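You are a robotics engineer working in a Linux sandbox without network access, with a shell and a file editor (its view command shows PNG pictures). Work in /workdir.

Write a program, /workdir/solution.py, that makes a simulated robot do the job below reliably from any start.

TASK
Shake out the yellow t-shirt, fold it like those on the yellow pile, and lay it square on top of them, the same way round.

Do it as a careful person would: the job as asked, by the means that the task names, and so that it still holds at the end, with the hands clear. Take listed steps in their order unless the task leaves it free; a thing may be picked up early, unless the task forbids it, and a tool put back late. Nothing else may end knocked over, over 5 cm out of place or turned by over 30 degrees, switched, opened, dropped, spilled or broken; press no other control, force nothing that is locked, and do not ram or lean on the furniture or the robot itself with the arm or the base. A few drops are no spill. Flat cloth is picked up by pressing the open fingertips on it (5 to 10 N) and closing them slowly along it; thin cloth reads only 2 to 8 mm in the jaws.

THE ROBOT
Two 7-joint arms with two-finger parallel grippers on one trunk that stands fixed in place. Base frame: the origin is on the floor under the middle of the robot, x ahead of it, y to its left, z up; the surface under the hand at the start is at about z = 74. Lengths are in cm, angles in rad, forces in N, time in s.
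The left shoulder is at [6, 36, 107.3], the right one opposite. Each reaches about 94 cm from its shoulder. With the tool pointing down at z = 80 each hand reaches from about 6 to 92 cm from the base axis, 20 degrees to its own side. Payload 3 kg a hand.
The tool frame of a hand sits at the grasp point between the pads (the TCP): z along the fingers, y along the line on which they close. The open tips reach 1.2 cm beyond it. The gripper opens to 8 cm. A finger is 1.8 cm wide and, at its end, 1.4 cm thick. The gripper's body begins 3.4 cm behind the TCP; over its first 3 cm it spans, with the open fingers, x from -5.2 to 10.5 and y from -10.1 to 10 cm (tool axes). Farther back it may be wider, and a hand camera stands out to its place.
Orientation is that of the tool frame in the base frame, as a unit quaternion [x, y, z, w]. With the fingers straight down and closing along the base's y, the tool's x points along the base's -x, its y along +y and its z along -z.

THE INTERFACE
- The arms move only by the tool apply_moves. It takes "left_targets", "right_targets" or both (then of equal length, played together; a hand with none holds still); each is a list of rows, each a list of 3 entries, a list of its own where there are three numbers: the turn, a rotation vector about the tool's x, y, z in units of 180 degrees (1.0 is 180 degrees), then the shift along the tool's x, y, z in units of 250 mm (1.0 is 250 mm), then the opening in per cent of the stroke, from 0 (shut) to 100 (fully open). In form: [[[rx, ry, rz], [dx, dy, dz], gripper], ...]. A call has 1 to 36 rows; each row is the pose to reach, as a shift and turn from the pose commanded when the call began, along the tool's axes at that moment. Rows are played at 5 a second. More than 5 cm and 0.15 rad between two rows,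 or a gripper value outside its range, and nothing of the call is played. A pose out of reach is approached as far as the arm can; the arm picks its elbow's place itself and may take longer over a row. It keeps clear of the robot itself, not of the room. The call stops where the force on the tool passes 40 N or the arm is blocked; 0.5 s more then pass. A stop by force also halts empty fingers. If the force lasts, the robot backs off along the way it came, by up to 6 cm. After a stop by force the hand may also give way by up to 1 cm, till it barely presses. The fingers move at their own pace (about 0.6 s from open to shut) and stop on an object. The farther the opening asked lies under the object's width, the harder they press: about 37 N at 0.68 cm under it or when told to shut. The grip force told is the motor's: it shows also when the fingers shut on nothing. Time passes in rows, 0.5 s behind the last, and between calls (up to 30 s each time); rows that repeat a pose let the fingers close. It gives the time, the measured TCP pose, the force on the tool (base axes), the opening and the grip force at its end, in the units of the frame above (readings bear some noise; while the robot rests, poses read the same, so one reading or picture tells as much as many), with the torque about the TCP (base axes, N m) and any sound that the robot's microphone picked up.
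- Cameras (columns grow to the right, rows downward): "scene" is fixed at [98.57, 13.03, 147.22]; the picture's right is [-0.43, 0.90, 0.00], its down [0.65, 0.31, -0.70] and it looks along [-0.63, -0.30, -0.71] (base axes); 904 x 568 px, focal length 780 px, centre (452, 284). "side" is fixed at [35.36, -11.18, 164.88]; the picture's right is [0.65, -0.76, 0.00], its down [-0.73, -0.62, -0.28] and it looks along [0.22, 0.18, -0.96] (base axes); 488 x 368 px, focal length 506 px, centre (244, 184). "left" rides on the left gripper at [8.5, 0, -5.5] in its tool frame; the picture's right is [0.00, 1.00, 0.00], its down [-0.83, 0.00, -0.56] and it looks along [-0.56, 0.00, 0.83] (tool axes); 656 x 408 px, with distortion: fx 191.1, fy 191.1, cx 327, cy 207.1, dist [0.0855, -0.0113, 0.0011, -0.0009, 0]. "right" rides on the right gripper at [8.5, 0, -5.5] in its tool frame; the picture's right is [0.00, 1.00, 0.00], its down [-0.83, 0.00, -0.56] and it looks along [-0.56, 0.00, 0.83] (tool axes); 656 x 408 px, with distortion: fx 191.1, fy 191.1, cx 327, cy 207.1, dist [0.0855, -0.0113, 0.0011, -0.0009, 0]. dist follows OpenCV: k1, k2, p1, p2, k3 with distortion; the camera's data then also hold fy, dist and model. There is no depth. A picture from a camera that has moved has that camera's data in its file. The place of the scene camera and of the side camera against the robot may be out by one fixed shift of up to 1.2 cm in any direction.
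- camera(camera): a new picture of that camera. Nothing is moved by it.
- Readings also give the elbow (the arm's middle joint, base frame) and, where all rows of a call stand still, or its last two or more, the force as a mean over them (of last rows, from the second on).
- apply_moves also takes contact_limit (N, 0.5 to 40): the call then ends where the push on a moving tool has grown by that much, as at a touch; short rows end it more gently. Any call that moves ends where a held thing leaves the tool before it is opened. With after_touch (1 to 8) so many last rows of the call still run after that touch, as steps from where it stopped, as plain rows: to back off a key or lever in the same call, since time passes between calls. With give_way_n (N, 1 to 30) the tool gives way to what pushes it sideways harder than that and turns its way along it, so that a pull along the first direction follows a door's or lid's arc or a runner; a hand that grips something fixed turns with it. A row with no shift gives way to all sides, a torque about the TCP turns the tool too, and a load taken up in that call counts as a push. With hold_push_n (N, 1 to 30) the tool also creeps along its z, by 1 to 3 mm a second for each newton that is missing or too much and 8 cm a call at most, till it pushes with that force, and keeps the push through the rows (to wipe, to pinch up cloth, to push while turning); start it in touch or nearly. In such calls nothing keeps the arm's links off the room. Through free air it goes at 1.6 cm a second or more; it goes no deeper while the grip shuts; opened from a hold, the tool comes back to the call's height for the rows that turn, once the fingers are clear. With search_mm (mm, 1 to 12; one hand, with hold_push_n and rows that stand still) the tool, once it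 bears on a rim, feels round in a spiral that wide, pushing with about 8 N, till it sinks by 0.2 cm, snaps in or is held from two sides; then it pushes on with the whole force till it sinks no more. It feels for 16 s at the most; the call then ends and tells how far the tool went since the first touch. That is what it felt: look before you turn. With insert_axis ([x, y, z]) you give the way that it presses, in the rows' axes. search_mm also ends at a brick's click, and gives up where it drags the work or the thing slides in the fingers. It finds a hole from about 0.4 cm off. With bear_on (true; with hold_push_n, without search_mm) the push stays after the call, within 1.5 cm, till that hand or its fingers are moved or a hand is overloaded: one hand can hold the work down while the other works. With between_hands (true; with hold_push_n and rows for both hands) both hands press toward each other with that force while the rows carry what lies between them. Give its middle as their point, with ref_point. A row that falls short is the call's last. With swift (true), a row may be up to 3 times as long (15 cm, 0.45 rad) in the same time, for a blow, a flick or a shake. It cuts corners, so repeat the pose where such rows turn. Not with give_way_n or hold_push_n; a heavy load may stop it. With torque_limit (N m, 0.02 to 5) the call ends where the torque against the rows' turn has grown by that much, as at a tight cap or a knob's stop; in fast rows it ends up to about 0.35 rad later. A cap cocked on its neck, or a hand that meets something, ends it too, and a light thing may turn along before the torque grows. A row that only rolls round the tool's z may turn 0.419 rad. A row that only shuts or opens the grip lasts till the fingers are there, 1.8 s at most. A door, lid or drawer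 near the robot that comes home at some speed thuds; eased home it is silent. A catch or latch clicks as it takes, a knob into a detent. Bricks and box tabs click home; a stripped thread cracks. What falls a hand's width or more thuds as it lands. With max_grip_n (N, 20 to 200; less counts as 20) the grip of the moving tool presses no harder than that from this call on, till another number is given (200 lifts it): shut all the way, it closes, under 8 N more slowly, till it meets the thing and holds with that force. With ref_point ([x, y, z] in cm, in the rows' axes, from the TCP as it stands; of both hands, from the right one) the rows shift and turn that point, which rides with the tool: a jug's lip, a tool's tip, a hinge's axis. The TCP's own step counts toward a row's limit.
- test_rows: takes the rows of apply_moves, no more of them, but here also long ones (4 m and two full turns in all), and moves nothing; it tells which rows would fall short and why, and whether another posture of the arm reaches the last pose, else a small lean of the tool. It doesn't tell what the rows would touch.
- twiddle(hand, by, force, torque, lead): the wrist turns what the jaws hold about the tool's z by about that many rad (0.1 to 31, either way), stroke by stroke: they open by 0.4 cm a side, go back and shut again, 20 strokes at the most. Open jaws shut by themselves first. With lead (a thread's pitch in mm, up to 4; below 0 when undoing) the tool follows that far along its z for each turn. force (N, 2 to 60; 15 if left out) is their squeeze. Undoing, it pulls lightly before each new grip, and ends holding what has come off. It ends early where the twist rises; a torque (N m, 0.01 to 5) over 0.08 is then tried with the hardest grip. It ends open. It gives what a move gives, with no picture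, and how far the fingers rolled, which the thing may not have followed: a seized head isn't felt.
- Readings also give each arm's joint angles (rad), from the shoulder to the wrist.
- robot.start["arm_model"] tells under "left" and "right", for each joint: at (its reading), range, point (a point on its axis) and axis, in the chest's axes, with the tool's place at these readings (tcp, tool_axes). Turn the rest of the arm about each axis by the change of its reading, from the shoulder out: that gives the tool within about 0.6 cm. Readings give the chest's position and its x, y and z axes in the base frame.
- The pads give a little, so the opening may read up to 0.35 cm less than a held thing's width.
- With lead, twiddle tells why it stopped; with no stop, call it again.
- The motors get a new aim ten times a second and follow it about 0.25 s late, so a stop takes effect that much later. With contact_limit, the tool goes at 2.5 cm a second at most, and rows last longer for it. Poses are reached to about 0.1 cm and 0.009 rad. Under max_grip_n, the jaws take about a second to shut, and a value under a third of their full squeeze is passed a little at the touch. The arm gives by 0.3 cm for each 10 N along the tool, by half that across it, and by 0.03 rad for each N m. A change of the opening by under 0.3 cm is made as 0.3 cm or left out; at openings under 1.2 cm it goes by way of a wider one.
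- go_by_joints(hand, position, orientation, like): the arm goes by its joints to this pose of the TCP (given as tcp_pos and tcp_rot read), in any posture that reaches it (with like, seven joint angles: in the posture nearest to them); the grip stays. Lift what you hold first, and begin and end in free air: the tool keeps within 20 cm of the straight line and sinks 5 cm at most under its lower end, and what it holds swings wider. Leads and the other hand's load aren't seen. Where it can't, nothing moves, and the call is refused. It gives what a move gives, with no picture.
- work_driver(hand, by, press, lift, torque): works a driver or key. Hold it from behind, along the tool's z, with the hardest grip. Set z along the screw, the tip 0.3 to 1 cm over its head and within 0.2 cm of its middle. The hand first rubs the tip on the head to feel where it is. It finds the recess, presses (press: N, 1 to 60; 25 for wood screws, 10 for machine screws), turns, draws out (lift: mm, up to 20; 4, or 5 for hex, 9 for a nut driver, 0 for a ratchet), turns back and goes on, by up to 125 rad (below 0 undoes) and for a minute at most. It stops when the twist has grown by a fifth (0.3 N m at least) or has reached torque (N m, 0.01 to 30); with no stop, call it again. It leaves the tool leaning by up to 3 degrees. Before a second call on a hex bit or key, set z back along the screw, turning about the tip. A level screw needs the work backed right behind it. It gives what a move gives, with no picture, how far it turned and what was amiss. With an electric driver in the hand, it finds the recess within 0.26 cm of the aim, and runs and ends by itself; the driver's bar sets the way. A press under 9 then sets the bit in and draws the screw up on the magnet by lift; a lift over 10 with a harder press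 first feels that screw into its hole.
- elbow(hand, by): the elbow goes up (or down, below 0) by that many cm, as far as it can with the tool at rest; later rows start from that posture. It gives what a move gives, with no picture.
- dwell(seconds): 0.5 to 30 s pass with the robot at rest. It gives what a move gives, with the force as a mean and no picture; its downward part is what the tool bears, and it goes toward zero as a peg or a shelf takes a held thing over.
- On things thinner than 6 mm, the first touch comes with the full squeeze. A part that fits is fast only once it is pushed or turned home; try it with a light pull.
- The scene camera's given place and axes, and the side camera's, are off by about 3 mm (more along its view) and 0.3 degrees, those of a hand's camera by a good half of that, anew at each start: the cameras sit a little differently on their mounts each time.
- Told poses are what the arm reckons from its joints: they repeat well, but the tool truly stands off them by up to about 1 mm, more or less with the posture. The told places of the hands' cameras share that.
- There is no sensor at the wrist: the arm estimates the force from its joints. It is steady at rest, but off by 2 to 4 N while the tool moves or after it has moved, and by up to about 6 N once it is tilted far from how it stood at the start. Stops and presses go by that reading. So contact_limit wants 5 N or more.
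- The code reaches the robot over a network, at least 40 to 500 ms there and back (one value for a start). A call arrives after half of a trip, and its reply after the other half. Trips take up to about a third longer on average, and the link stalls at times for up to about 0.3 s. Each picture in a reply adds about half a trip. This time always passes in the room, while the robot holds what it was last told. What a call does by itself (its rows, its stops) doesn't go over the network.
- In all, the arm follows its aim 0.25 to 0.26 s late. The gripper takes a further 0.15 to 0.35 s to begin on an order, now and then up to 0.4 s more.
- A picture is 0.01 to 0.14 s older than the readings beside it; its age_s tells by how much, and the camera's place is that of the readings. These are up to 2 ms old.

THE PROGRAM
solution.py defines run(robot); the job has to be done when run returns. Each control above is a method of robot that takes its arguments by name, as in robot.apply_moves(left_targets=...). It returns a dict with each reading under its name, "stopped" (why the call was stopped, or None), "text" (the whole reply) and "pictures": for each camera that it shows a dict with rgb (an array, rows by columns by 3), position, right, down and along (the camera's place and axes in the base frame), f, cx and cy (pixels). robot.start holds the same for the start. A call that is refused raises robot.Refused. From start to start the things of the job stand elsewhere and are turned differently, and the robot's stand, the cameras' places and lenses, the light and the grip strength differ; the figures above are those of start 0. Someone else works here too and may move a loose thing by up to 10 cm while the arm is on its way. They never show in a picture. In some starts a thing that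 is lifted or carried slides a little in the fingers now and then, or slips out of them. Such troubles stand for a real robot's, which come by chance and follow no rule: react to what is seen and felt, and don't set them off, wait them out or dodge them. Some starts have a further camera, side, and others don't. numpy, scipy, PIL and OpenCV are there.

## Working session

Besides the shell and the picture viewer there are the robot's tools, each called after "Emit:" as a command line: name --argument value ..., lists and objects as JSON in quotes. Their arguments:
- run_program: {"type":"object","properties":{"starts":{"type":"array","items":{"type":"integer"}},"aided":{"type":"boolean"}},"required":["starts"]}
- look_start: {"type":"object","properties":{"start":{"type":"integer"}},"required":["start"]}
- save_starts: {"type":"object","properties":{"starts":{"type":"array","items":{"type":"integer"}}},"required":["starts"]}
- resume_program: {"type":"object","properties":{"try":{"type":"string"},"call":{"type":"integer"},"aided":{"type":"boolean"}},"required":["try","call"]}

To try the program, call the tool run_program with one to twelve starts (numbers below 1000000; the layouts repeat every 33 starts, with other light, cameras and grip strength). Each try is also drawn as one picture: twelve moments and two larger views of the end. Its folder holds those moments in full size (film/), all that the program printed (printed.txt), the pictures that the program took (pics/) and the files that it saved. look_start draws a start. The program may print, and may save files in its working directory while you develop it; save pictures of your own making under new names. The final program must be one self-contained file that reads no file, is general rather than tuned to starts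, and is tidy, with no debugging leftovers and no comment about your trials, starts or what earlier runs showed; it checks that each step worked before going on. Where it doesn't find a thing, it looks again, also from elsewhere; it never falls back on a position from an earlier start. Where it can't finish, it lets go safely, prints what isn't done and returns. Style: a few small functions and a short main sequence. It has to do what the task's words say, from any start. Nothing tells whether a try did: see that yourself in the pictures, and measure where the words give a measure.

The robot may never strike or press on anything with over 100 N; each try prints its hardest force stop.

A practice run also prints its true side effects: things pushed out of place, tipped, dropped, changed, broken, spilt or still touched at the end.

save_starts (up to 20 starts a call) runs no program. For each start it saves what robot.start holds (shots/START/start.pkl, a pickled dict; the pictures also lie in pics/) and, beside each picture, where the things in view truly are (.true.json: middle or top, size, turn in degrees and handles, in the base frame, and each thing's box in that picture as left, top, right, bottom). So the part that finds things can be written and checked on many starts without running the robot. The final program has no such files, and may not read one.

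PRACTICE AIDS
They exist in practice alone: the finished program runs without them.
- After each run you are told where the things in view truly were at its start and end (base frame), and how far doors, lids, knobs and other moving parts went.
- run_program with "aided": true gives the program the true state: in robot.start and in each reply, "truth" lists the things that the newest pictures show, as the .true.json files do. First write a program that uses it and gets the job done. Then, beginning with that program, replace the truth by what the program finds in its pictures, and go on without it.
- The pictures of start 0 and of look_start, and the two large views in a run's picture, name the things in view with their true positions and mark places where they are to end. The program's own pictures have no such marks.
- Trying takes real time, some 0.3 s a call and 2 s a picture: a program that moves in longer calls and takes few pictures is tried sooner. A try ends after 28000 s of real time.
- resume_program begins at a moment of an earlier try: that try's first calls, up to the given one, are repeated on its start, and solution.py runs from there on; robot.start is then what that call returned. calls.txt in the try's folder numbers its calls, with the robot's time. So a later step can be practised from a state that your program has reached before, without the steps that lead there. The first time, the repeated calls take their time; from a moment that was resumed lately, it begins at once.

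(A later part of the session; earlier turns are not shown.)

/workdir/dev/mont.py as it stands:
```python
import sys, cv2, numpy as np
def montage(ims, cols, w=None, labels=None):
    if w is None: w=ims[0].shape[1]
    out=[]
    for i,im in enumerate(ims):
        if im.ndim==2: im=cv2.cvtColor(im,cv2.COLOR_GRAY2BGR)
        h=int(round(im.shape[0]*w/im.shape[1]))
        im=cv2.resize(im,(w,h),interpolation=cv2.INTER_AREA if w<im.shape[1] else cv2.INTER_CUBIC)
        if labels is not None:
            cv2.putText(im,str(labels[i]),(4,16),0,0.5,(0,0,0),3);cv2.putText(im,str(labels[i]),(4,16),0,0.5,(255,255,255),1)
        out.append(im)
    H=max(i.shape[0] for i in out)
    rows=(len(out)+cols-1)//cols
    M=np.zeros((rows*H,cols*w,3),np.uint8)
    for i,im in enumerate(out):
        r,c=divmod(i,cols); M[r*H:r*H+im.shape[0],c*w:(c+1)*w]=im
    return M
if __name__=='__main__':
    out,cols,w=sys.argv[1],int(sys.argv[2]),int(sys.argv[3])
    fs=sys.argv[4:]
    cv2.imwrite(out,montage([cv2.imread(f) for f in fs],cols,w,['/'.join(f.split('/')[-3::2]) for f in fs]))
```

```bash
cd /workdir; F=""; for s in 0 1 5 6 13 15; do F="$F $(ls runs/020_start$s/c*_scene.png | head -1)"; done; python3 dev/mont.py /tmp/m.png 3 640 $F
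```

```text
(no output)
```

View /tmp/m.png

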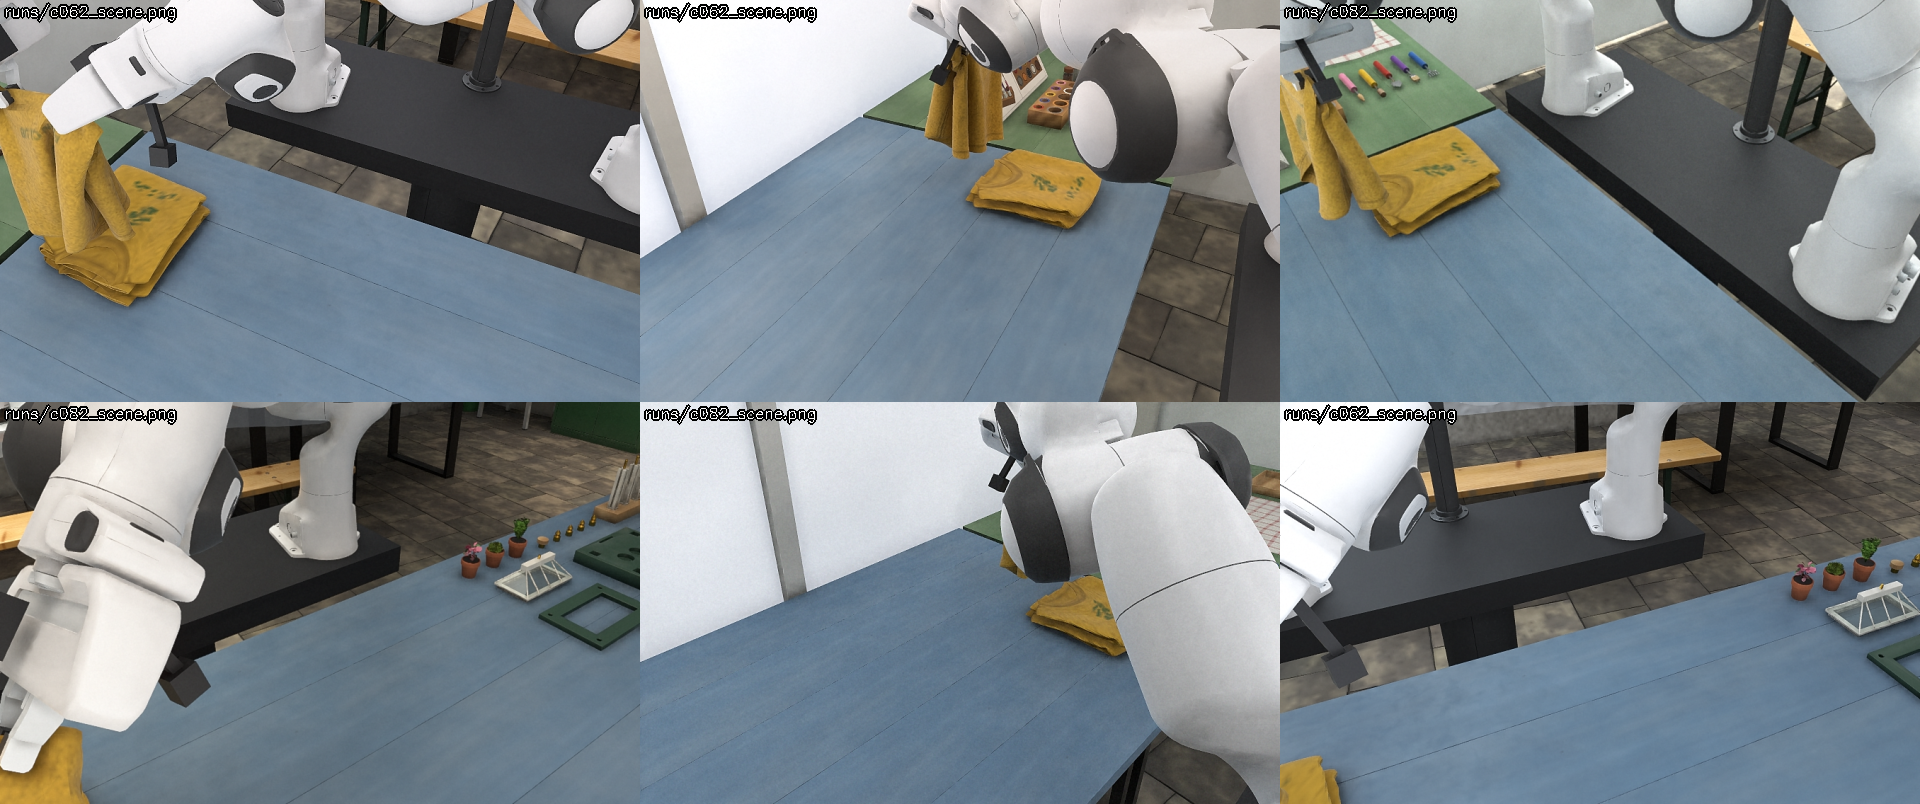

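```bash
cd /workdir; for d in runs/020_start{1,5,6,13} runs/025_start{0,15,10,4,12,19,29,24,7,17}; do echo "== $d"; grep -B3 -A3 "^run-up" $d/log.txt | grep -E "^\[" | grep -v look | sed -E 's/ q\[[^]]*\]//g; s/w=[0-9]+ //; s/, /,/g' | cut -c1-215 | tail -5; done
```

```text
== runs/020_start1
[58] t=120.7 n=3 g4 l:[58.8,8.3,76.0] y-3.15 L-0.40,-0.05 F[-1.9,0.3,8.6] o6.0 r:[47.1,8.4,76.1] y-0.01 L0.40,0.09 F[0.1,-2.3,11.4] o5.98 
[59] t=129.5 n=11 g4 hold_push_n l:[58.9,8.3,75.9] y-3.14 L-0.40,-0.05 F[1.5,1.4,10.1] o0.61 r:[47.1,8.4,76.0] y-0.00 L0.39,0.09 F[-2.2,-2.9,9.7] o0.61 
[60] t=132.5 n=8 g4 l:[58.7,-5.5,101.4] y-3.14 L-0.38,-0.06 F[2.1,-0.8,-1.3] o0.53 r:[47.0,-5.7,101.6] y-0.00 L0.40,0.07 F[-1.4,-1.5,-2.2] o0.61 
[61] t=137.6 n=22 g5 l:[70.8,-27.5,104.8] y-1.54 L0.45,-0.72 F[1.8,0.5,2.6] o0.48 r:[71.1,-39.5,104.9] y1.60 L-0.01,0.36 F[-1.0,0.7,-1.2] o0.51 
[63] t=142.2 n=19 g8 l:[46.0,-28.2,80.4] y-1.54 L0.01,-0.36 F[4.6,1.5,11.3] o0.48 r:[46.5,-40.2,80.4] y1.60 L-0.01,0.36 F[4.0,-1.3,10.9] o0.53 
== runs/020_start5
[78] t=192.9 n=3 g4 l:[59.7,12.8,76.1] y-3.13 L-0.40,-0.08 F[-2.8,0.9,10.3] o6.0 r:[48.1,12.8,76.3] y0.01 L0.39,0.14 F[0.0,-0.7,14.4] o5.97 
[79] t=198.5 n=11 g4 hold_push_n l:[59.7,12.8,76.0] y-3.13 L-0.39,-0.09 F[1.5,0.4,9.3] o0.55 r:[48.0,12.7,76.0] y0.01 L0.39,0.14 F[-1.7,-0.1,9.5] o0.5 
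[80] t=200.9 n=8 g4 l:[59.8,-1.2,101.5] y-3.13 L-0.39,-0.08 F[0.6,-1.1,-1.3] o0.55 r:[48.1,-1.2,101.7] y0.01 L0.42,0.11 F[0.4,0.5,-2.3] o0.5 
[81] t=204.1 n=12 g5 l:[60.8,-22.1,105.1] y-1.54 L0.01,-0.36 F[0.1,0.3,0.5] o0.5 r:[61.1,-33.6,105.6] y1.60 L-0.01,0.36 F[-1.6,0.3,-0.5] o0.45 
[83] t=208.2 n=14 g8 l:[35.9,-22.7,80.6] y-1.54 L0.01,-0.36 F[4.0,-1.1,8.2] o0.53 r:[36.4,-34.4,80.8] y1.60 L-0.10,0.38 F[3.9,2.9,11.2] o0.47 
== runs/020_start6
[78] t=179.7 n=3 g4 l:[59.6,8.3,76.0] y-3.11 L-0.39,-0.05 F[-4.2,2.7,12.9] o5.98 r:[47.7,8.0,76.0] y0.03 L0.39,0.07 F[1.1,-0.3,9.5] o6.01 
[79] t=189.1 n=11 g4 hold_push_n l:[59.7,8.3,75.9] y-3.11 L-0.39,-0.04 F[-0.2,3.6,12.2] o0.65 r:[47.7,8.0,75.9] y0.03 L0.40,0.08 F[0.6,1.4,11.4] o0.62 
[80] t=192.1 n=8 g4 l:[60.0,-5.5,101.5] y-3.11 L-0.38,-0.06 F[-1.2,1.6,-2.4] o0.62 r:[48.1,-6.0,101.7] y0.03 L0.39,0.07 F[0.7,1.1,-1.2] o0.62 
[81] t=197.3 n=16 g5 l:[65.7,-31.9,105.0] y-1.55 L0.39,-0.73 F[-2.7,-0.4,-2.5] o0.53 r:[66.2,-43.9,105.2] y1.59 L-0.01,0.36 F[-1.1,3.2,-0.6] o0.5 
[83] t=201.6 n=17 g8 l:[40.8,-32.7,80.6] y-1.55 L0.01,-0.36 F[2.2,-0.2,6.1] o0.53 r:[41.4,-44.7,80.5] y1.59 L-0.01,0.36 F[3.4,4.4,9.0] o0.5 
== runs/020_start13
[78] t=203.2 n=3 g4 l:[60.2,13.3,76.0] y-3.13 L-0.40,-0.07 F[-4.3,1.5,11.6] o5.99 r:[48.2,13.3,76.2] y0.01 L0.40,0.11 F[1.3,2.6,13.1] o5.95 
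[79] t=212.7 n=11 g4 hold_push_n l:[60.2,13.4,76.0] y-3.13 L-0.40,-0.06 F[-1.3,0.5,11.2] o0.71 r:[48.2,13.3,76.0] y0.01 L0.40,0.11 F[1.4,-0.2,11.1] o0.74 
[80] t=215.2 n=8 g4 l:[60.2,-0.4,101.5] y-3.13 L-0.39,-0.09 F[-0.4,0.0,-0.8] o0.67 r:[48.5,-0.8,101.4] y0.01 L0.42,0.11 F[0.3,0.7,0.2] o0.66 
[81] t=219.4 n=14 g4 l:[71.1,-22.0,105.0] y-1.56 L0.24,-0.55 F[-1.3,-1.8,-2.4] o0.64 r:[71.2,-34.3,104.7] y1.58 L-0.00,0.36 F[0.7,1.6,-0.7] o0.52 
[83] t=223.7 n=16 g8 l:[46.1,-22.1,80.7] y-1.56 L0.00,-0.36 F[3.6,-1.6,6.7] o0.72 r:[46.5,-34.3,80.4] y1.58 L-0.00,0.36 F[7.9,3.4,14.5] o0.58 
== runs/025_start0
[74] t=189.3 n=11 g4 hold_push_n l:[59.0,6.2,75.8] y-3.14 L-0.38,-0.03 F[0.9,-2.1,10.5] o0.7 r:[46.5,6.4,75.8] y0.00 L0.40,0.06 F[2.2,-0.3,12.0] o0.4 
[75] t=192.0 n=8 g4 l:[59.1,-7.9,101.6] y-3.14 L-0.38,-0.04 F[0.5,-0.7,2.3] o0.68 r:[46.6,-7.6,101.7] y0.00 L0.40,0.05 F[2.4,-1.1,0.1] o0.4 
[76] t=197.1 n=19 g5 l:[69.6,-30.4,104.8] y-1.46 L0.48,-0.75 F[4.1,1.1,1.2] o0.65 r:[70.6,-43.0,105.1] y1.68 L-0.03,0.36 F[0.0,-0.8,1.8] o0.4 
[77] t=202.1 n=19 g8 l:[44.0,-32.8,80.8] y-1.46 L0.03,-0.36 F[3.0,-0.2,3.0] o0.65 r:[45.1,-45.4,81.0] y1.68 L-0.03,0.36 F[2.0,1.2,2.6] o0.4 
[78] t=204.5 n=3 g8 l:[43.9,-32.8,88.7] y-1.46 L0.03,-0.36 F[0.8,-0.9,0.8] o3.94 r:[45.0,-45.4,89.0] y1.68 L-0.03,0.36 F[0.4,0.3,1.7] o4.0 
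== runs/025_start15
[74] t=164.4 n=11 g4 hold_push_n l:[59.9,8.4,75.8] y-3.14 L-0.39,-0.04 F[-0.2,1.5,10.9] o0.7 r:[47.4,8.4,75.9] y0.01 L0.40,0.08 F[1.2,-0.1,9.6] o0.51 
[75] t=167.5 n=8 g4 l:[59.8,-5.5,101.4] y-3.14 L-0.38,-0.06 F[0.2,-0.6,0.3] o0.67 r:[47.4,-5.5,101.6] y0.01 L0.40,0.07 F[1.3,-1.1,0.5] o0.51 
[76] t=172.9 n=22 g5 l:[74.4,-26.1,104.9] y-1.49 L0.58,-0.77 F[-0.3,0.0,-1.4] o0.62 r:[75.1,-38.6,105.2] y1.65 L-0.03,0.36 F[0.9,-1.3,0.6] o0.51 
[77] t=177.5 n=19 g8 l:[49.1,-27.8,80.9] y-1.49 L0.03,-0.36 F[2.1,0.3,3.0] o0.64 r:[49.9,-40.4,81.1] y1.65 L-0.03,0.36 F[1.6,0.3,0.7] o0.51 
[78] t=179.3 n=3 g8 l:[49.1,-27.7,88.7] y-1.49 L0.03,-0.36 F[-0.1,1.8,1.6] o4.03 r:[49.9,-40.3,89.0] y1.65 L-0.03,0.36 F[1.7,0.2,0.8] o4.02 
== runs/025_start10
[152] t=372.4 n=1 g4 l:[60.0,6.2,75.9] y-3.13 L-0.39,-0.05 F[0.3,-1.2,4.5] o0.5 r:[48.6,6.0,76.0] y0.01 L0.39,0.08 F[-0.9,0.2,4.5] o0.65 
[153] t=374.9 n=8 g4 l:[60.0,-7.8,101.9] y-3.13 L-0.40,-0.06 F[1.7,-3.6,-1.0] o0.5 r:[48.7,-8.1,101.9] y0.01 L0.41,0.06 F[-1.3,1.1,0.2] o0.62 
[154] t=379.3 n=16 g5 l:[60.9,-37.5,105.5] y-1.55 L0.39,-0.79 F[1.6,-0.8,-0.5] o0.48 r:[61.3,-49.0,105.3] y1.59 L-0.01,0.36 F[-2.3,0.4,-0.9] o0.6 
[155] t=384.6 n=19 g6 l:[35.6,-38.1,81.3] y-1.55 L0.01,-0.36 F[2.5,-0.6,0.6] o0.48 r:[35.9,-49.6,81.0] y1.59 L-0.01,0.36 F[-0.2,1.2,0.6] o0.62 
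[156] t=387.4 n=3 g6 l:[35.6,-38.1,89.2] y-1.55 L0.01,-0.36 F[1.3,-0.2,0.9] o3.98 r:[35.9,-49.7,89.0] y1.59 L-0.01,0.36 F[-1.0,0.6,-0.7] o4.03 
== runs/025_start4
[129] t=322.6 n=11 g4 hold_push_n l:[59.6,22.0,75.9] y-3.14 L-0.40,-0.08 F[0.4,2.5,10.8] o0.52 r:[47.2,22.0,76.0] y0.00 L0.40,0.16 F[1.0,-1.6,11.0] o0.44 
[130] t=325.7 n=8 g4 l:[59.6,8.1,101.6] y-3.14 L-0.42,-0.11 F[-1.1,1.5,0.7] o0.52 r:[47.3,8.0,101.4] y0.00 L0.47,0.16 F[1.6,1.0,-1.2] o0.44 
[131] t=329.3 n=13 g4 l:[66.0,-12.1,104.6] y-1.57 L0.00,-0.36 F[0.5,-0.3,0.3] o0.48 r:[66.4,-24.6,104.3] y1.57 L-0.00,0.36 F[0.8,-0.3,-0.8] o0.4 
[132] t=332.7 n=14 g8 l:[40.7,-12.2,80.6] y-1.57 L0.00,-0.36 F[5.6,0.0,9.2] o0.48 r:[40.8,-24.6,80.4] y1.57 L-0.00,0.36 F[4.7,0.2,6.1] o0.48 
[133] t=337.0 n=3 g8 l:[40.5,-12.2,88.4] y-1.57 L0.00,-0.36 F[1.7,-0.4,0.7] o3.96 r:[40.8,-24.5,88.1] y1.57 L-0.00,0.36 F[1.5,-0.3,-0.2] o4.04 
== runs/025_start12
[82] t=231.8 n=11 g4 hold_push_n l:[60.4,12.0,75.9] y-3.14 L-0.40,-0.04 F[0.3,2.5,10.1] o0.64 r:[47.2,12.0,76.0] y0.00 L0.40,0.07 F[-0.2,-0.8,10.9] o0.49 
[83] t=234.4 n=8 g4 l:[60.2,-2.0,101.4] y-3.14 L-0.39,-0.07 F[1.1,1.1,-1.7] o0.63 r:[47.3,-2.0,101.6] y0.00 L0.41,0.09 F[-0.4,0.5,2.2] o0.5 
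[84] t=237.7 n=12 g5 l:[65.9,-22.0,105.1] y-1.58 L0.05,-0.40 F[1.3,1.1,-3.4] o0.62 r:[66.1,-35.0,105.4] y1.57 L-0.00,0.36 F[-0.8,1.3,0.0] o0.49 
[85] t=241.5 n=14 g9 l:[40.6,-22.0,81.0] y-1.58 L0.00,-0.36 F[3.6,-0.3,-1.6] o0.62 r:[40.8,-35.1,81.2] y1.57 L-0.00,0.36 F[1.4,-0.2,1.1] o0.49 
[86] t=244.1 n=3 g9 l:[40.6,-22.1,88.7] y-1.58 L0.00,-0.36 F[0.7,1.0,-2.3] o4.0 r:[40.8,-35.1,89.2] y1.57 L-0.00,0.36 F[-0.7,0.4,0.3] o3.99 
== runs/025_start19
[136] t=361.6 n=11 g5 hold_push_n l:[59.7,1.4,75.9] y-3.14 L-0.37,-0.02 F[0.1,2.6,11.4] o0.85 r:[46.5,1.4,75.9] y-0.00 L0.40,0.03 F[-2.2,-3.7,10.2] o0.75 
[137] t=364.3 n=8 g4 l:[59.7,-12.6,101.3] y-3.14 L-0.34,-0.04 F[0.4,0.9,-2.5] o0.75 r:[46.6,-12.7,101.5] y-0.00 L0.37,0.02 F[-0.2,-0.5,-2.3] o0.72 
[138] t=370.2 n=21 g5 l:[64.5,-34.8,104.6] y-1.48 L0.42,-0.77 F[0.9,-0.5,-1.7] o0.75 r:[65.8,-47.9,104.7] y1.65 L-0.03,0.36 F[-2.3,-0.9,-0.5] o0.68 
[139] t=375.0 n=19 g8 l:[39.1,-37.0,80.7] y-1.48 L0.03,-0.36 F[0.5,-1.1,1.0] o0.75 r:[40.5,-50.1,80.7] y1.65 L-0.03,0.36 F[1.5,0.2,1.8] o0.7 
[140] t=378.6 n=3 g8 l:[39.2,-37.0,88.5] y-1.48 L0.03,-0.36 F[0.5,-0.1,-1.3] o4.05 r:[40.6,-50.2,88.6] y1.65 L-0.03,0.36 F[-2.4,-1.6,-2.6] o4.0 
== runs/025_start29
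[155] t=409.9 n=11 g4 hold_push_n l:[59.9,7.4,75.9] y-3.15 L-0.39,-0.04 F[0.1,-1.6,10.6] o0.66 r:[47.5,7.6,75.9] y0.00 L0.39,0.06 F[0.2,-0.6,10.8] o0.48 
[156] t=412.4 n=8 g4 l:[59.8,-6.5,101.4] y-3.15 L-0.39,-0.06 F[-0.8,-1.0,-1.1] o0.64 r:[47.5,-6.5,101.6] y0.00 L0.40,0.07 F[0.9,0.9,-0.1] o0.48 
[157] t=418.2 n=22 g5 l:[69.0,-31.8,104.1] y-1.54 L0.56,-0.85 F[0.3,0.7,0.3] o0.48 r:[69.5,-44.2,104.2] y1.61 L-0.01,0.36 F[1.2,1.5,0.6] o0.48 
[158] t=423.4 n=21 g8 l:[45.4,-32.6,80.6] y-1.54 L0.01,-0.36 F[3.9,-0.9,8.0] o0.46 r:[46.1,-44.9,80.4] y1.61 L-0.01,0.36 F[4.2,2.6,15.0] o0.51 
[159] t=427.9 n=3 g8 l:[45.4,-32.4,87.9] y-1.54 L0.01,-0.36 F[0.2,0.9,0.3] o3.96 r:[45.9,-44.9,87.9] y1.61 L-0.01,0.36 F[0.6,1.3,0.8] o3.98 
== runs/025_start24
[215] t=527.9 n=11 g4 hold_push_n l:[59.8,17.8,75.9] y-3.09 L-0.40,-0.06 F[0.5,0.4,12.4] o0.47 r:[47.4,17.3,76.0] y0.05 L0.39,0.11 F[1.5,-2.8,10.7] o0.62 
[216] t=530.2 n=8 g4 l:[60.4,3.9,101.6] y-3.09 L-0.39,-0.10 F[0.6,0.3,-1.8] o0.47 r:[48.1,3.3,101.3] y0.05 L0.42,0.13 F[1.0,-0.4,-0.5] o0.62 
[217] t=533.9 n=15 g5 l:[75.3,-16.7,105.1] y-1.54 L0.25,-0.52 F[0.8,0.4,1.0] o0.43 r:[75.6,-29.4,104.9] y1.61 L-0.01,0.36 F[1.4,0.2,-1.0] o0.51 
[218] t=537.9 n=16 g8 l:[49.7,-17.5,81.0] y-1.54 L0.01,-0.36 F[1.8,-1.0,1.4] o0.43 r:[50.2,-30.1,80.7] y1.61 L-0.01,0.36 F[3.6,-1.1,3.9] o0.51 
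[219] t=540.4 n=3 g8 l:[49.8,-17.4,88.8] y-1.54 L0.01,-0.36 F[0.8,-0.6,-1.6] o4.02 r:[50.2,-30.0,88.6] y1.61 L-0.01,0.36 F[1.5,-0.7,-1.2] o4.02 
== runs/025_start7
[166] t=438.1 n=11 g4 hold_push_n l:[59.2,27.4,76.0] y-3.14 L-0.39,-0.11 F[-0.4,1.9,12.2] o0.43 r:[47.3,27.5,76.1] y-0.00 L0.40,0.20 F[-0.5,-1.8,9.5] o0.36 
[167] t=440.5 n=8 g4 l:[59.1,13.4,101.5] y-3.14 L-0.44,-0.13 F[-0.4,0.6,-0.4] o0.4 r:[47.3,13.3,101.4] y-0.00 L0.51,0.20 F[0.5,-0.1,-0.4] o0.36 
[168] t=444.1 n=13 g4 l:[61.0,-7.7,104.7] y-1.56 L0.00,-0.36 F[0.8,0.0,-0.1] o0.4 r:[61.1,-19.7,104.6] y1.58 L-0.00,0.36 F[-0.2,0.2,0.4] o0.36 
[169] t=447.6 n=14 g8 l:[35.1,-7.6,80.6] y-1.56 L0.00,-0.36 F[0.5,-0.2,3.8] o0.36 r:[35.4,-19.7,80.4] y1.58 L-0.10,0.34 F[2.7,0.0,4.1] o0.4 
[170] t=449.2 n=3 g8 l:[35.2,-7.5,88.4] y-1.56 L0.00,-0.36 F[0.3,0.7,1.3] o3.96 r:[35.4,-19.7,88.4] y1.58 L-0.14,0.33 F[0.4,-0.3,1.0] o3.99 
== runs/025_start17
[98] t=266.4 n=11 g3 hold_push_n l:[72.1,26.0,76.0] y-3.11 L-0.39,-0.19 F[0.0,2.8,11.5] o0.24 r:[59.9,25.6,76.3] y0.02 L0.40,0.32 F[1.4,1.7,10.4] o0.36 
[99] t=269.8 n=8 g4 l:[72.4,12.0,101.5] y-3.11 L-0.29,-0.31 F[1.5,0.7,-2.2] o0.24 r:[60.3,11.6,101.4] y0.02 L0.62,0.20 F[0.8,1.1,-0.1] o0.36 
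[100] t=275.7 n=23 g4 l:[89.3,-3.9,105.1] y-1.46 L0.79,-0.61 F[1.5,-1.7,-2.1] o0.24 r:[91.0,-16.0,105.1] y1.67 L0.43,0.43 F[0.9,0.6,1.3] o0.32 
[101] t=281.0 n=21 g8 l:[63.8,-6.7,80.8] y-1.46 L0.04,-0.36 F[0.8,-0.5,0.5] o0.24 r:[65.7,-19.1,81.0] y1.67 L-0.04,0.36 F[2.5,1.8,3.6] o0.32 
[102] t=283.5 n=3 g8 l:[63.8,-6.7,88.9] y-1.46 L0.04,-0.36 F[0.5,-0.2,-1.8] o4.04 r:[65.5,-19.0,88.9] y1.67 L-0.04,0.36 F[0.0,0.4,0.9] o4.0 
```

```bash
cd /workdir; ls; ls dev; wc -l dev/p_*.py; cat dev/mk.sh; cat dev/p_core.py
```

```text
__pycache__
dev
pics
runs
shots
solution.py
start0
viz
brief.sh
chain.py
e1.py
e2.py
e3.py
e4.py
e5.py
e6.py
e7.py
e8.py
e9.py
e_base.py
e_fold.py
e_pair.py
f1.py
f2.py
f3.py
f4.py
f5.py
fake.py
flare.py
g1.py
g2.py
g3.py
last.sh
lib0.py
lib1.py
mk.sh
mont.py
p_core.py
p_core_old.py
p_end.py
p_fit.py
p_job.py
p_job_020.py
p_job_old.py
p_log.py
pick.py
show.py
tops.py
tv.py
vis.py
  336 dev/p_core.py
  292 dev/p_core_old.py
   77 dev/p_end.py
   79 dev/p_fit.py
  440 dev/p_job.py
  308 dev/p_job_020.py
  140 dev/p_job_old.py
   21 dev/p_log.py
 1693 total
cd /workdir; cat dev/p_core.py dev/p_fit.py dev/p_log.py dev/p_job.py "$@" > solution.py; python3 -m py_compile solution.py; date
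import contextlib
import itertools

import cv2
import numpy as np
from scipy import ndimage, optimize
from scipy.spatial.transform import Rotation as Rot

# Lengths are in cm and angles in rad, in the base frame.
HANDS = ("left", "right")
SIDE = {"left": 1.0, "right": -1.0}
OTHER = {"left": "right", "right": "left"}
SHOULDER = {hand: np.array([6.0, 36.0 * SIDE[hand], 107.3]) for hand in HANDS}
UPPER_ARM, FOREARM, WRIST_OFFSET, TOOL_LENGTH = 32.7, 39.3, 8.8, 20.7
WRIST_RANGE = (25.0, 70.5)          # usable distances of the wrist from the shoulder
REACH = 92.5                        # of the TCP from the shoulder, with the hand stretched out
TIP = 1.2                           # the fingertips end this far beyond the TCP
BODY_CORNERS = np.array([(-5.2, 0, -3.4), (10.5, 0, -3.4)] + [(x, y, -3.4) for x in (-3, 3) for y in (-10, 10)])
TABLE = 74.0
FINGERS_DOWN = Rot.from_quat([0, 1, 0, 0])
X, Y, Z, YAW, LEAN, GRIP = 0, 1, 2, 3, slice(4, 6), 6    # a hand's pose is one such vector
SHAKE = (11, 11, -1, -1, 11, 11, -1, 0)
TENSION = 4.0                       # N between the hands that draws the cloth just taut
FOLD_LINE = 9.8                     # the sides fold under this far from the shirt's middle
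ATTEMPTS, PATIENCE = 12, 330        # no new attempt is begun after so many, or after so many seconds


class Setback(Exception):
    """A step did not work; the shirt has to be looked at anew."""


def unit(v):
    v = np.asarray(v, float)
    return v / max(np.linalg.norm(v), 1e-9)


def heading(angle):
    return np.array([np.cos(angle), np.sin(angle)])


def angle_of(v):
    return float(np.arctan2(v[1], v[0]))


def across(v):
    return np.array([-v[1], v[0]])


def wrap(angle):
    return (angle + np.pi) % (2 * np.pi) - np.pi


# ---------------------------------------------------------------- the arms

def rotation(pose):
    """Fingers down, turned by the yaw, then swung toward the horizontal lean vector."""
    lean_x, lean_y = pose[LEAN]
    return Rot.from_rotvec([lean_y, -lean_x, 0]) * Rot.from_euler("z", pose[YAW]) * FINGERS_DOWN


def finger_axis(lean):
    tilt = np.hypot(*lean)
    return np.array([*(np.sinc(tilt / np.pi) * np.asarray(lean)), -np.cos(tilt)])


def wrist_place(hand, pose):
    axis = finger_axis(pose[LEAN])
    flange = pose[:3] - TOOL_LENGTH * axis
    back = SHOULDER[hand] - flange
    return flange + WRIST_OFFSET * unit(back - (back @ axis) * axis)


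def overreach(hand, pose):
    """How far the wrist would be beyond (+) or short of (-) its range."""
    distance = np.linalg.norm(wrist_place(hand, pose) - SHOULDER[hand])
    return distance - np.clip(distance, *WRIST_RANGE)


def arm_balls(hand, pose):
    """Centres and radii of balls that cover the arm, with its elbow up."""
    shoulder, wrist = SHOULDER[hand], wrist_place(hand, pose)
    span = min(np.linalg.norm(wrist - shoulder), UPPER_ARM + FOREARM - 0.1)
    out = unit(wrist - shoulder)
    along = (span ** 2 + UPPER_ARM ** 2 - FOREARM ** 2) / (2 * span)
    elbow = shoulder + along * out + np.sqrt(max(UPPER_ARM ** 2 - along ** 2, 0)) * unit([0, 0, 1] - out[2] * out)
    tool = [(0, 0, -1, 2), (0, -7, -7, 4), (0, 7, -7, 4), (0, 0, -7, 4.5), (8.5, 0, -5.5, 3),
            (0, 0, -13, 6.5), (0, 0, -20, 6), (0, 0, -25, 5)]
    tool = np.array(tool, float)
    centres = np.vstack([pose[:3] + rotation(pose).apply(tool[:, :3]), np.linspace(wrist, elbow, 6)])
    return centres, np.r_[tool[:, 3], np.full(6, 9.0)]


def gaps_between(left, right):
    return np.linalg.norm(left[0][:, None] - right[0][None], axis=2) - left[1][:, None] - right[1][None]


def clearance(poses):
    return gaps_between(*(arm_balls(hand, poses[hand]) for hand in HANDS)).min()


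def headroom(pose):
    """The height of the gripper body's lowest corner over the table."""
    return pose[Z] + rotation(pose).apply(BODY_CORNERS)[:, Z].min() - TABLE


def eased(goals, others):
    """The goals, leant as little as it takes to reach them, clear of the table and of the other arm."""
    def leant(change):
        return {h: goals[h] + np.r_[0, 0, 0, 0, d, 0] for h, d in zip(goals, change.reshape(-1, 2))}

    def strains(change):
        poses = leant(change)
        gaps = gaps_between(*(arm_balls(h, poses.get(h, others[h])) for h in HANDS))
        return np.r_[1.5 * change, np.linalg.norm(np.minimum(gaps - 4, 0)), [2 * overreach(h, p) for h, p in poses.items()],
                     [3 * min(headroom(p) - 1, 0) for p in poses.values()]]

    none = np.zeros(2 * len(goals))
    return leant(optimize.least_squares(strains, none, max_nfev=25, xtol=0.01).x) if strains(none).any() else goals


def yaw_room(hand, xy, yaw):
    """How far the last joint is from its stops."""
    turned = SIDE[hand] * (yaw - angle_of(xy - SHOULDER[hand][:2]))
    return min(turned + 3.6, 2.05 - turned)


def to(xy=None, z=None, yaw=None, lean=None, grip=None):
    """A way point; what is left out stays as it was."""
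    parts = [(xy, 2), (z, 1), (yaw, 1), (lean, 2), (grip, 1)]
    return np.concatenate([np.full(n, np.nan) if v is None else np.reshape(v, n) for v, n in parts]).astype(float)


class Arms:
    """Moves both hands through way points and keeps track of what they were told and hold."""

    def __init__(self, robot):
        self.robot, self.reply = robot, robot.start
        self.pose = {hand: np.r_[np.zeros(6), 100 * self.opening(hand) / 8].clip(0, 100) for hand in HANDS}
        self.holding = set()
        for hand in HANDS:  #DEV
            if self.reply[hand + "_finger_force"] > 10: self.holding.add(hand); self.pose[hand][GRIP] = 0  #DEV
        for hand in HANDS:
            self.pose[hand][YAW] = -0.8 * SIDE[hand] + angle_of(self.place(hand) - SHOULDER[hand])
            self.read_pose(hand)

    def place(self, hand):
        return np.array(self.reply[hand + "_tcp_pos"], float)

    def opening(self, hand):
        return self.reply[hand + "_opening"]

    def read_pose(self, hand):
        pose, turn = self.pose[hand], Rot.from_quat(self.reply[hand + "_tcp_rot"])
        axis = turn.apply([0, 0, 1.0])
        pose[:3], pose[LEAN] = self.place(hand), unit(axis[:2]) * np.arccos(np.clip(-axis[2], -1, 1))
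        pose[YAW] -= (rotation(pose).inv() * turn).as_rotvec()[2]

    def path(self, ways, step, turn):
        """Rows for all hands through their way points, each within the step and the turn."""
        rows, now = [], {hand: self.pose[hand] for hand in ways}
        last = dict(now)
        for i in range(max(map(len, ways.values()))):
            goal = {hand: np.where(np.isnan(way[i]), now[hand], way[i]) if i < len(way) else now[hand]
                    for hand, way in ways.items()}
            size = lambda a, b: max(max(np.linalg.norm((a[h] - b[h])[:3]) / step,
                                        (rotation(a[h]).inv() * rotation(b[h])).magnitude() / turn) for h in ways)
            count = int(np.ceil(max(size(now, goal), *[abs((goal[h] - now[h])[YAW]) / turn for h in ways], 1) - 1e-6))
            for k in range(1, count + 1):
                row = eased({h: now[h] + (goal[h] - now[h]) * k / count for h in ways}, self.pose)
                parts = int(np.ceil(max(size(last, row) / 1.02, 1)))
                rows += [{h: last[h] + (row[h] - last[h]) * j / parts for h in ways} for j in range(1, parts + 1)]
                last = row
            now = goal
        return rows

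    def play(self, rows, **options):
        targets = {}
        for hand in rows[0]:
            back = rotation(self.pose[hand]).inv()
            targets[hand + "_targets"] = [[((back * rotation(row[hand])).as_rotvec() / np.pi).tolist(),
                                           (back.apply((row[hand] - self.pose[hand])[:3]) / 25).tolist(),
                                           float(np.clip(row[hand][GRIP], 0, 100))] for row in rows]
        self.reply = self.robot.apply_moves(**targets, **options)
        for hand in rows[0]:
            self.pose[hand] = rows[-1][hand].copy()
            if self.reply["stopped"] or "hold_push_n" in options or self.miss(hand, rows[-1]) > 1.5:
                self.read_pose(hand)
        log_move(self, rows, options)  #DEV
        return self.reply["stopped"]

    def least_gap(self, rows):
        return min(clearance({**self.pose, **row}) for row in rows)

    def miss(self, hand, row):
        return np.linalg.norm(self.place(hand) - row[hand][:3])

    def move(self, ways, speed=24.0, **options):
        """Plays the way points at that many cm a second and checks that all went well."""
        if speed > 24:
            options["swift"] = True
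        rows = self.path(ways, speed / 5, 0.42 if speed > 24 else 0.14)
        gap = self.least_gap(rows)
        if gap < min(1.0, clearance(self.pose) - 0.5):
            raise Setback(f"the arms would come too close ({gap:.1f})")
        for first in range(0, len(rows), 36):
            stopped = self.play(rows[first:first + 36], **options)
            if stopped:
                raise Setback(stopped)
        for hand in ways:
            if self.miss(hand, rows[-1]) > 3:
                raise Setback(f"the {hand} hand fell short")
        for hand in self.holding:
            if self.opening(hand) < 0.05:
                raise Setback(f"the {hand} hand holds nothing")

    def straighten(self, hand):
        """Brings the arm back to its first posture, with the hand where it is."""
        with contextlib.suppress(self.robot.Refused):
            self.reply = self.robot.go_by_joints(hand=hand, position=self.reply[hand + "_tcp_pos"],
                                                 orientation=self.reply[hand + "_tcp_rot"],
                                                 like=self.robot.start[hand + "_joint angles"])
            self.read_pose(hand)
            _N[0] += 1; log("straighten", hand, self.reply["t"], self.reply[hand + "_joint angles"])  #DEV

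    def picture(self, camera):
        reply = self.robot.camera(camera=camera)
        log_look(self, camera, reply)  #DEV
        return reply["pictures"][camera]


def grip_options(hand, xy, jaws, z, turn):
    """Costs and poses of the pinches at xy with both tips level, after which the wrist can turn by that much."""
    options = []
    for off in np.radians([0, 20, -20, 40, -40, 65, -65, 90]):
        for yaw in wrap(angle_of(jaws) - np.pi / 2 + off) + np.pi * np.arange(-2, 3):
            if min(yaw_room(hand, xy, yaw), yaw_room(hand, xy, yaw + turn) - 0.3) < 0.15:
                continue
            for tilt in (0, -0.15, 0.15, -0.3, 0.3, -0.45, -0.6):
                lean = tilt * heading(yaw)
                pose = np.r_[np.r_[xy, z] - TIP * finger_axis(lean), yaw, lean, 0]
                if overreach(hand, pose) == 0:
                    options.append((2 * abs(off) + 1.5 * abs(tilt) + 0.05 * abs(yaw), pose))
    return sorted(options, key=lambda option: option[0])


def plan_pinch(arms, spots, jaws, z=TABLE, turn=0.0):
    """The best poses for pinches at these spots, with the jaws closing about along that direction."""
    jaws = jaws if isinstance(jaws, dict) else dict.fromkeys(spots, jaws)
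    options = [grip_options(h, spots[h], jaws[h], z, turn) if h in spots else [(0, arms.pose[h])] for h in HANDS]
    lefts, rights = ([(cost, pose, arm_balls(h, pose)) for cost, pose in some] for h, some in zip(HANDS, options))
    best, poses = np.inf, None
    for left, right in itertools.product(lefts, rights):
        if left[0] + right[0] < best:
            gap = gaps_between(left[2], right[2]).min()
            cost = left[0] + right[0] + 0.3 * max(8 - gap, 0)
            if gap > 2 and cost < best:
                best, poses = cost, {"left": left[1], "right": right[1]}
    if poses is None:
        raise Setback("the cloth is out of reach")
    return {h: poses[h] for h in spots}


def pinch(arms, poses, width=55, height=0.8, push=7):
    """Presses the open fingertips on the cloth and shuts them slowly."""
    above = {h: pose + [0, 0, 9, 0, 0, 0, width] for h, pose in poses.items()}
    way = {h: [pose] for h, pose in above.items()}
    if arms.least_gap(arms.path(way, 10, 0.42)) < 2:
        way = {h: [pose + [0, 15 * SIDE[h], 6, 0, 0, 0, 0], pose] for h, pose in above.items()}
    arms.move(way, speed=50 if not arms.holding & set(poses) else 24)
    arms.move({h: [to(z=poses[h][Z] + height + 1.5), to(z=poses[h][Z] + height)] for h in poses})
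    grips = [width] * 6 + list(np.linspace(width, 0, 6)[1:])
    stopped = arms.play([{h: np.r_[arms.pose[h][:GRIP], g] for h in poses} for g in grips], hold_push_n=push)
    if stopped:
        arms.play([{h: np.r_[arms.pose[h][:GRIP], 0] for h in poses}])
    arms.holding |= set(poses)


def let_go(arms, hands, rise=8, width=45):
    arms.holding -= set(hands)
    arms.move({h: [to(grip=width), to(z=arms.pose[h][Z] + rise)] for h in hands})


# ---------------------------------------------------------------- seeing

CELL = 0.25                         # the table is mapped in cells of this size
MAP_ORIGIN, MAP_SHAPE = np.array([10.0, -80.0]), (460, 720)


def to_cell(xy):
    return np.round((np.asarray(xy) - MAP_ORIGIN) / CELL).astype(int)


def places(mask):
    return np.argwhere(mask) * CELL + MAP_ORIGIN


GRID = places(np.ones(MAP_SHAPE, bool)).reshape(*MAP_SHAPE, 2)


def project(picture, points):
    """Pixel columns and rows of points; far outside the picture for those out of view."""
    rays = points - picture["position"]
    depth = np.maximum(rays @ picture["along"], 1e-3)
    x, y = rays @ picture["right"] / depth, rays @ picture["down"] / depth
    r2 = x * x + y * y
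    k1, k2, p1, p2, k3 = picture.get("dist", np.zeros(5))
    gain = 1 + k1 * r2 + k2 * r2 ** 2 + k3 * r2 ** 3
    x, y = x * gain + 2 * p1 * x * y + p2 * (r2 + 2 * x * x), y * gain + p1 * (r2 + 2 * y * y) + 2 * p2 * x * y
    u, v = picture["f"] * x + picture["cx"], picture.get("fy", picture["f"]) * y + picture["cy"]
    return np.where(r2 < 4, u, -99).astype(np.float32), np.where(r2 < 4, v, -99).astype(np.float32)


def top_view(picture, z=TABLE + 0.3):
    """The picture as a map of the level plane at that height; black where nothing is seen."""
    u, v = project(picture, np.dstack([GRID, np.full(MAP_SHAPE, z)]))
    return cv2.remap(picture["rgb"], u, v, cv2.INTER_LINEAR).astype(np.float32)


def yellow(view):
    red, green, blue = np.moveaxis(view, -1, 0)
    return (red - blue > 0.3 * (red + blue) + 4) & (green > 0.55 * red) & (green < 0.95 * red)


def blobs(mask, least):
    """The connected parts of the mask with at least that area, holes filled, the largest first."""
    labels, count = ndimage.label(ndimage.binary_opening(mask, iterations=1))
    areas = np.bincount(labels.ravel())[1:] * CELL ** 2
    return [ndimage.binary_fill_holes(labels == i + 1) for i in np.argsort(-areas) if areas[i] >= least]


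def tip_toward(points, direction, inset=2.0):
    """A spot just inside the cloth's farthest tip in that direction, and the way the tip points."""
    end = points[np.argmax(points @ direction)]
    near = points[np.linalg.norm(points - end, axis=1) < 4.5]
    axis = unit(end - near.mean(0))
    return end - inset * axis, axis
```

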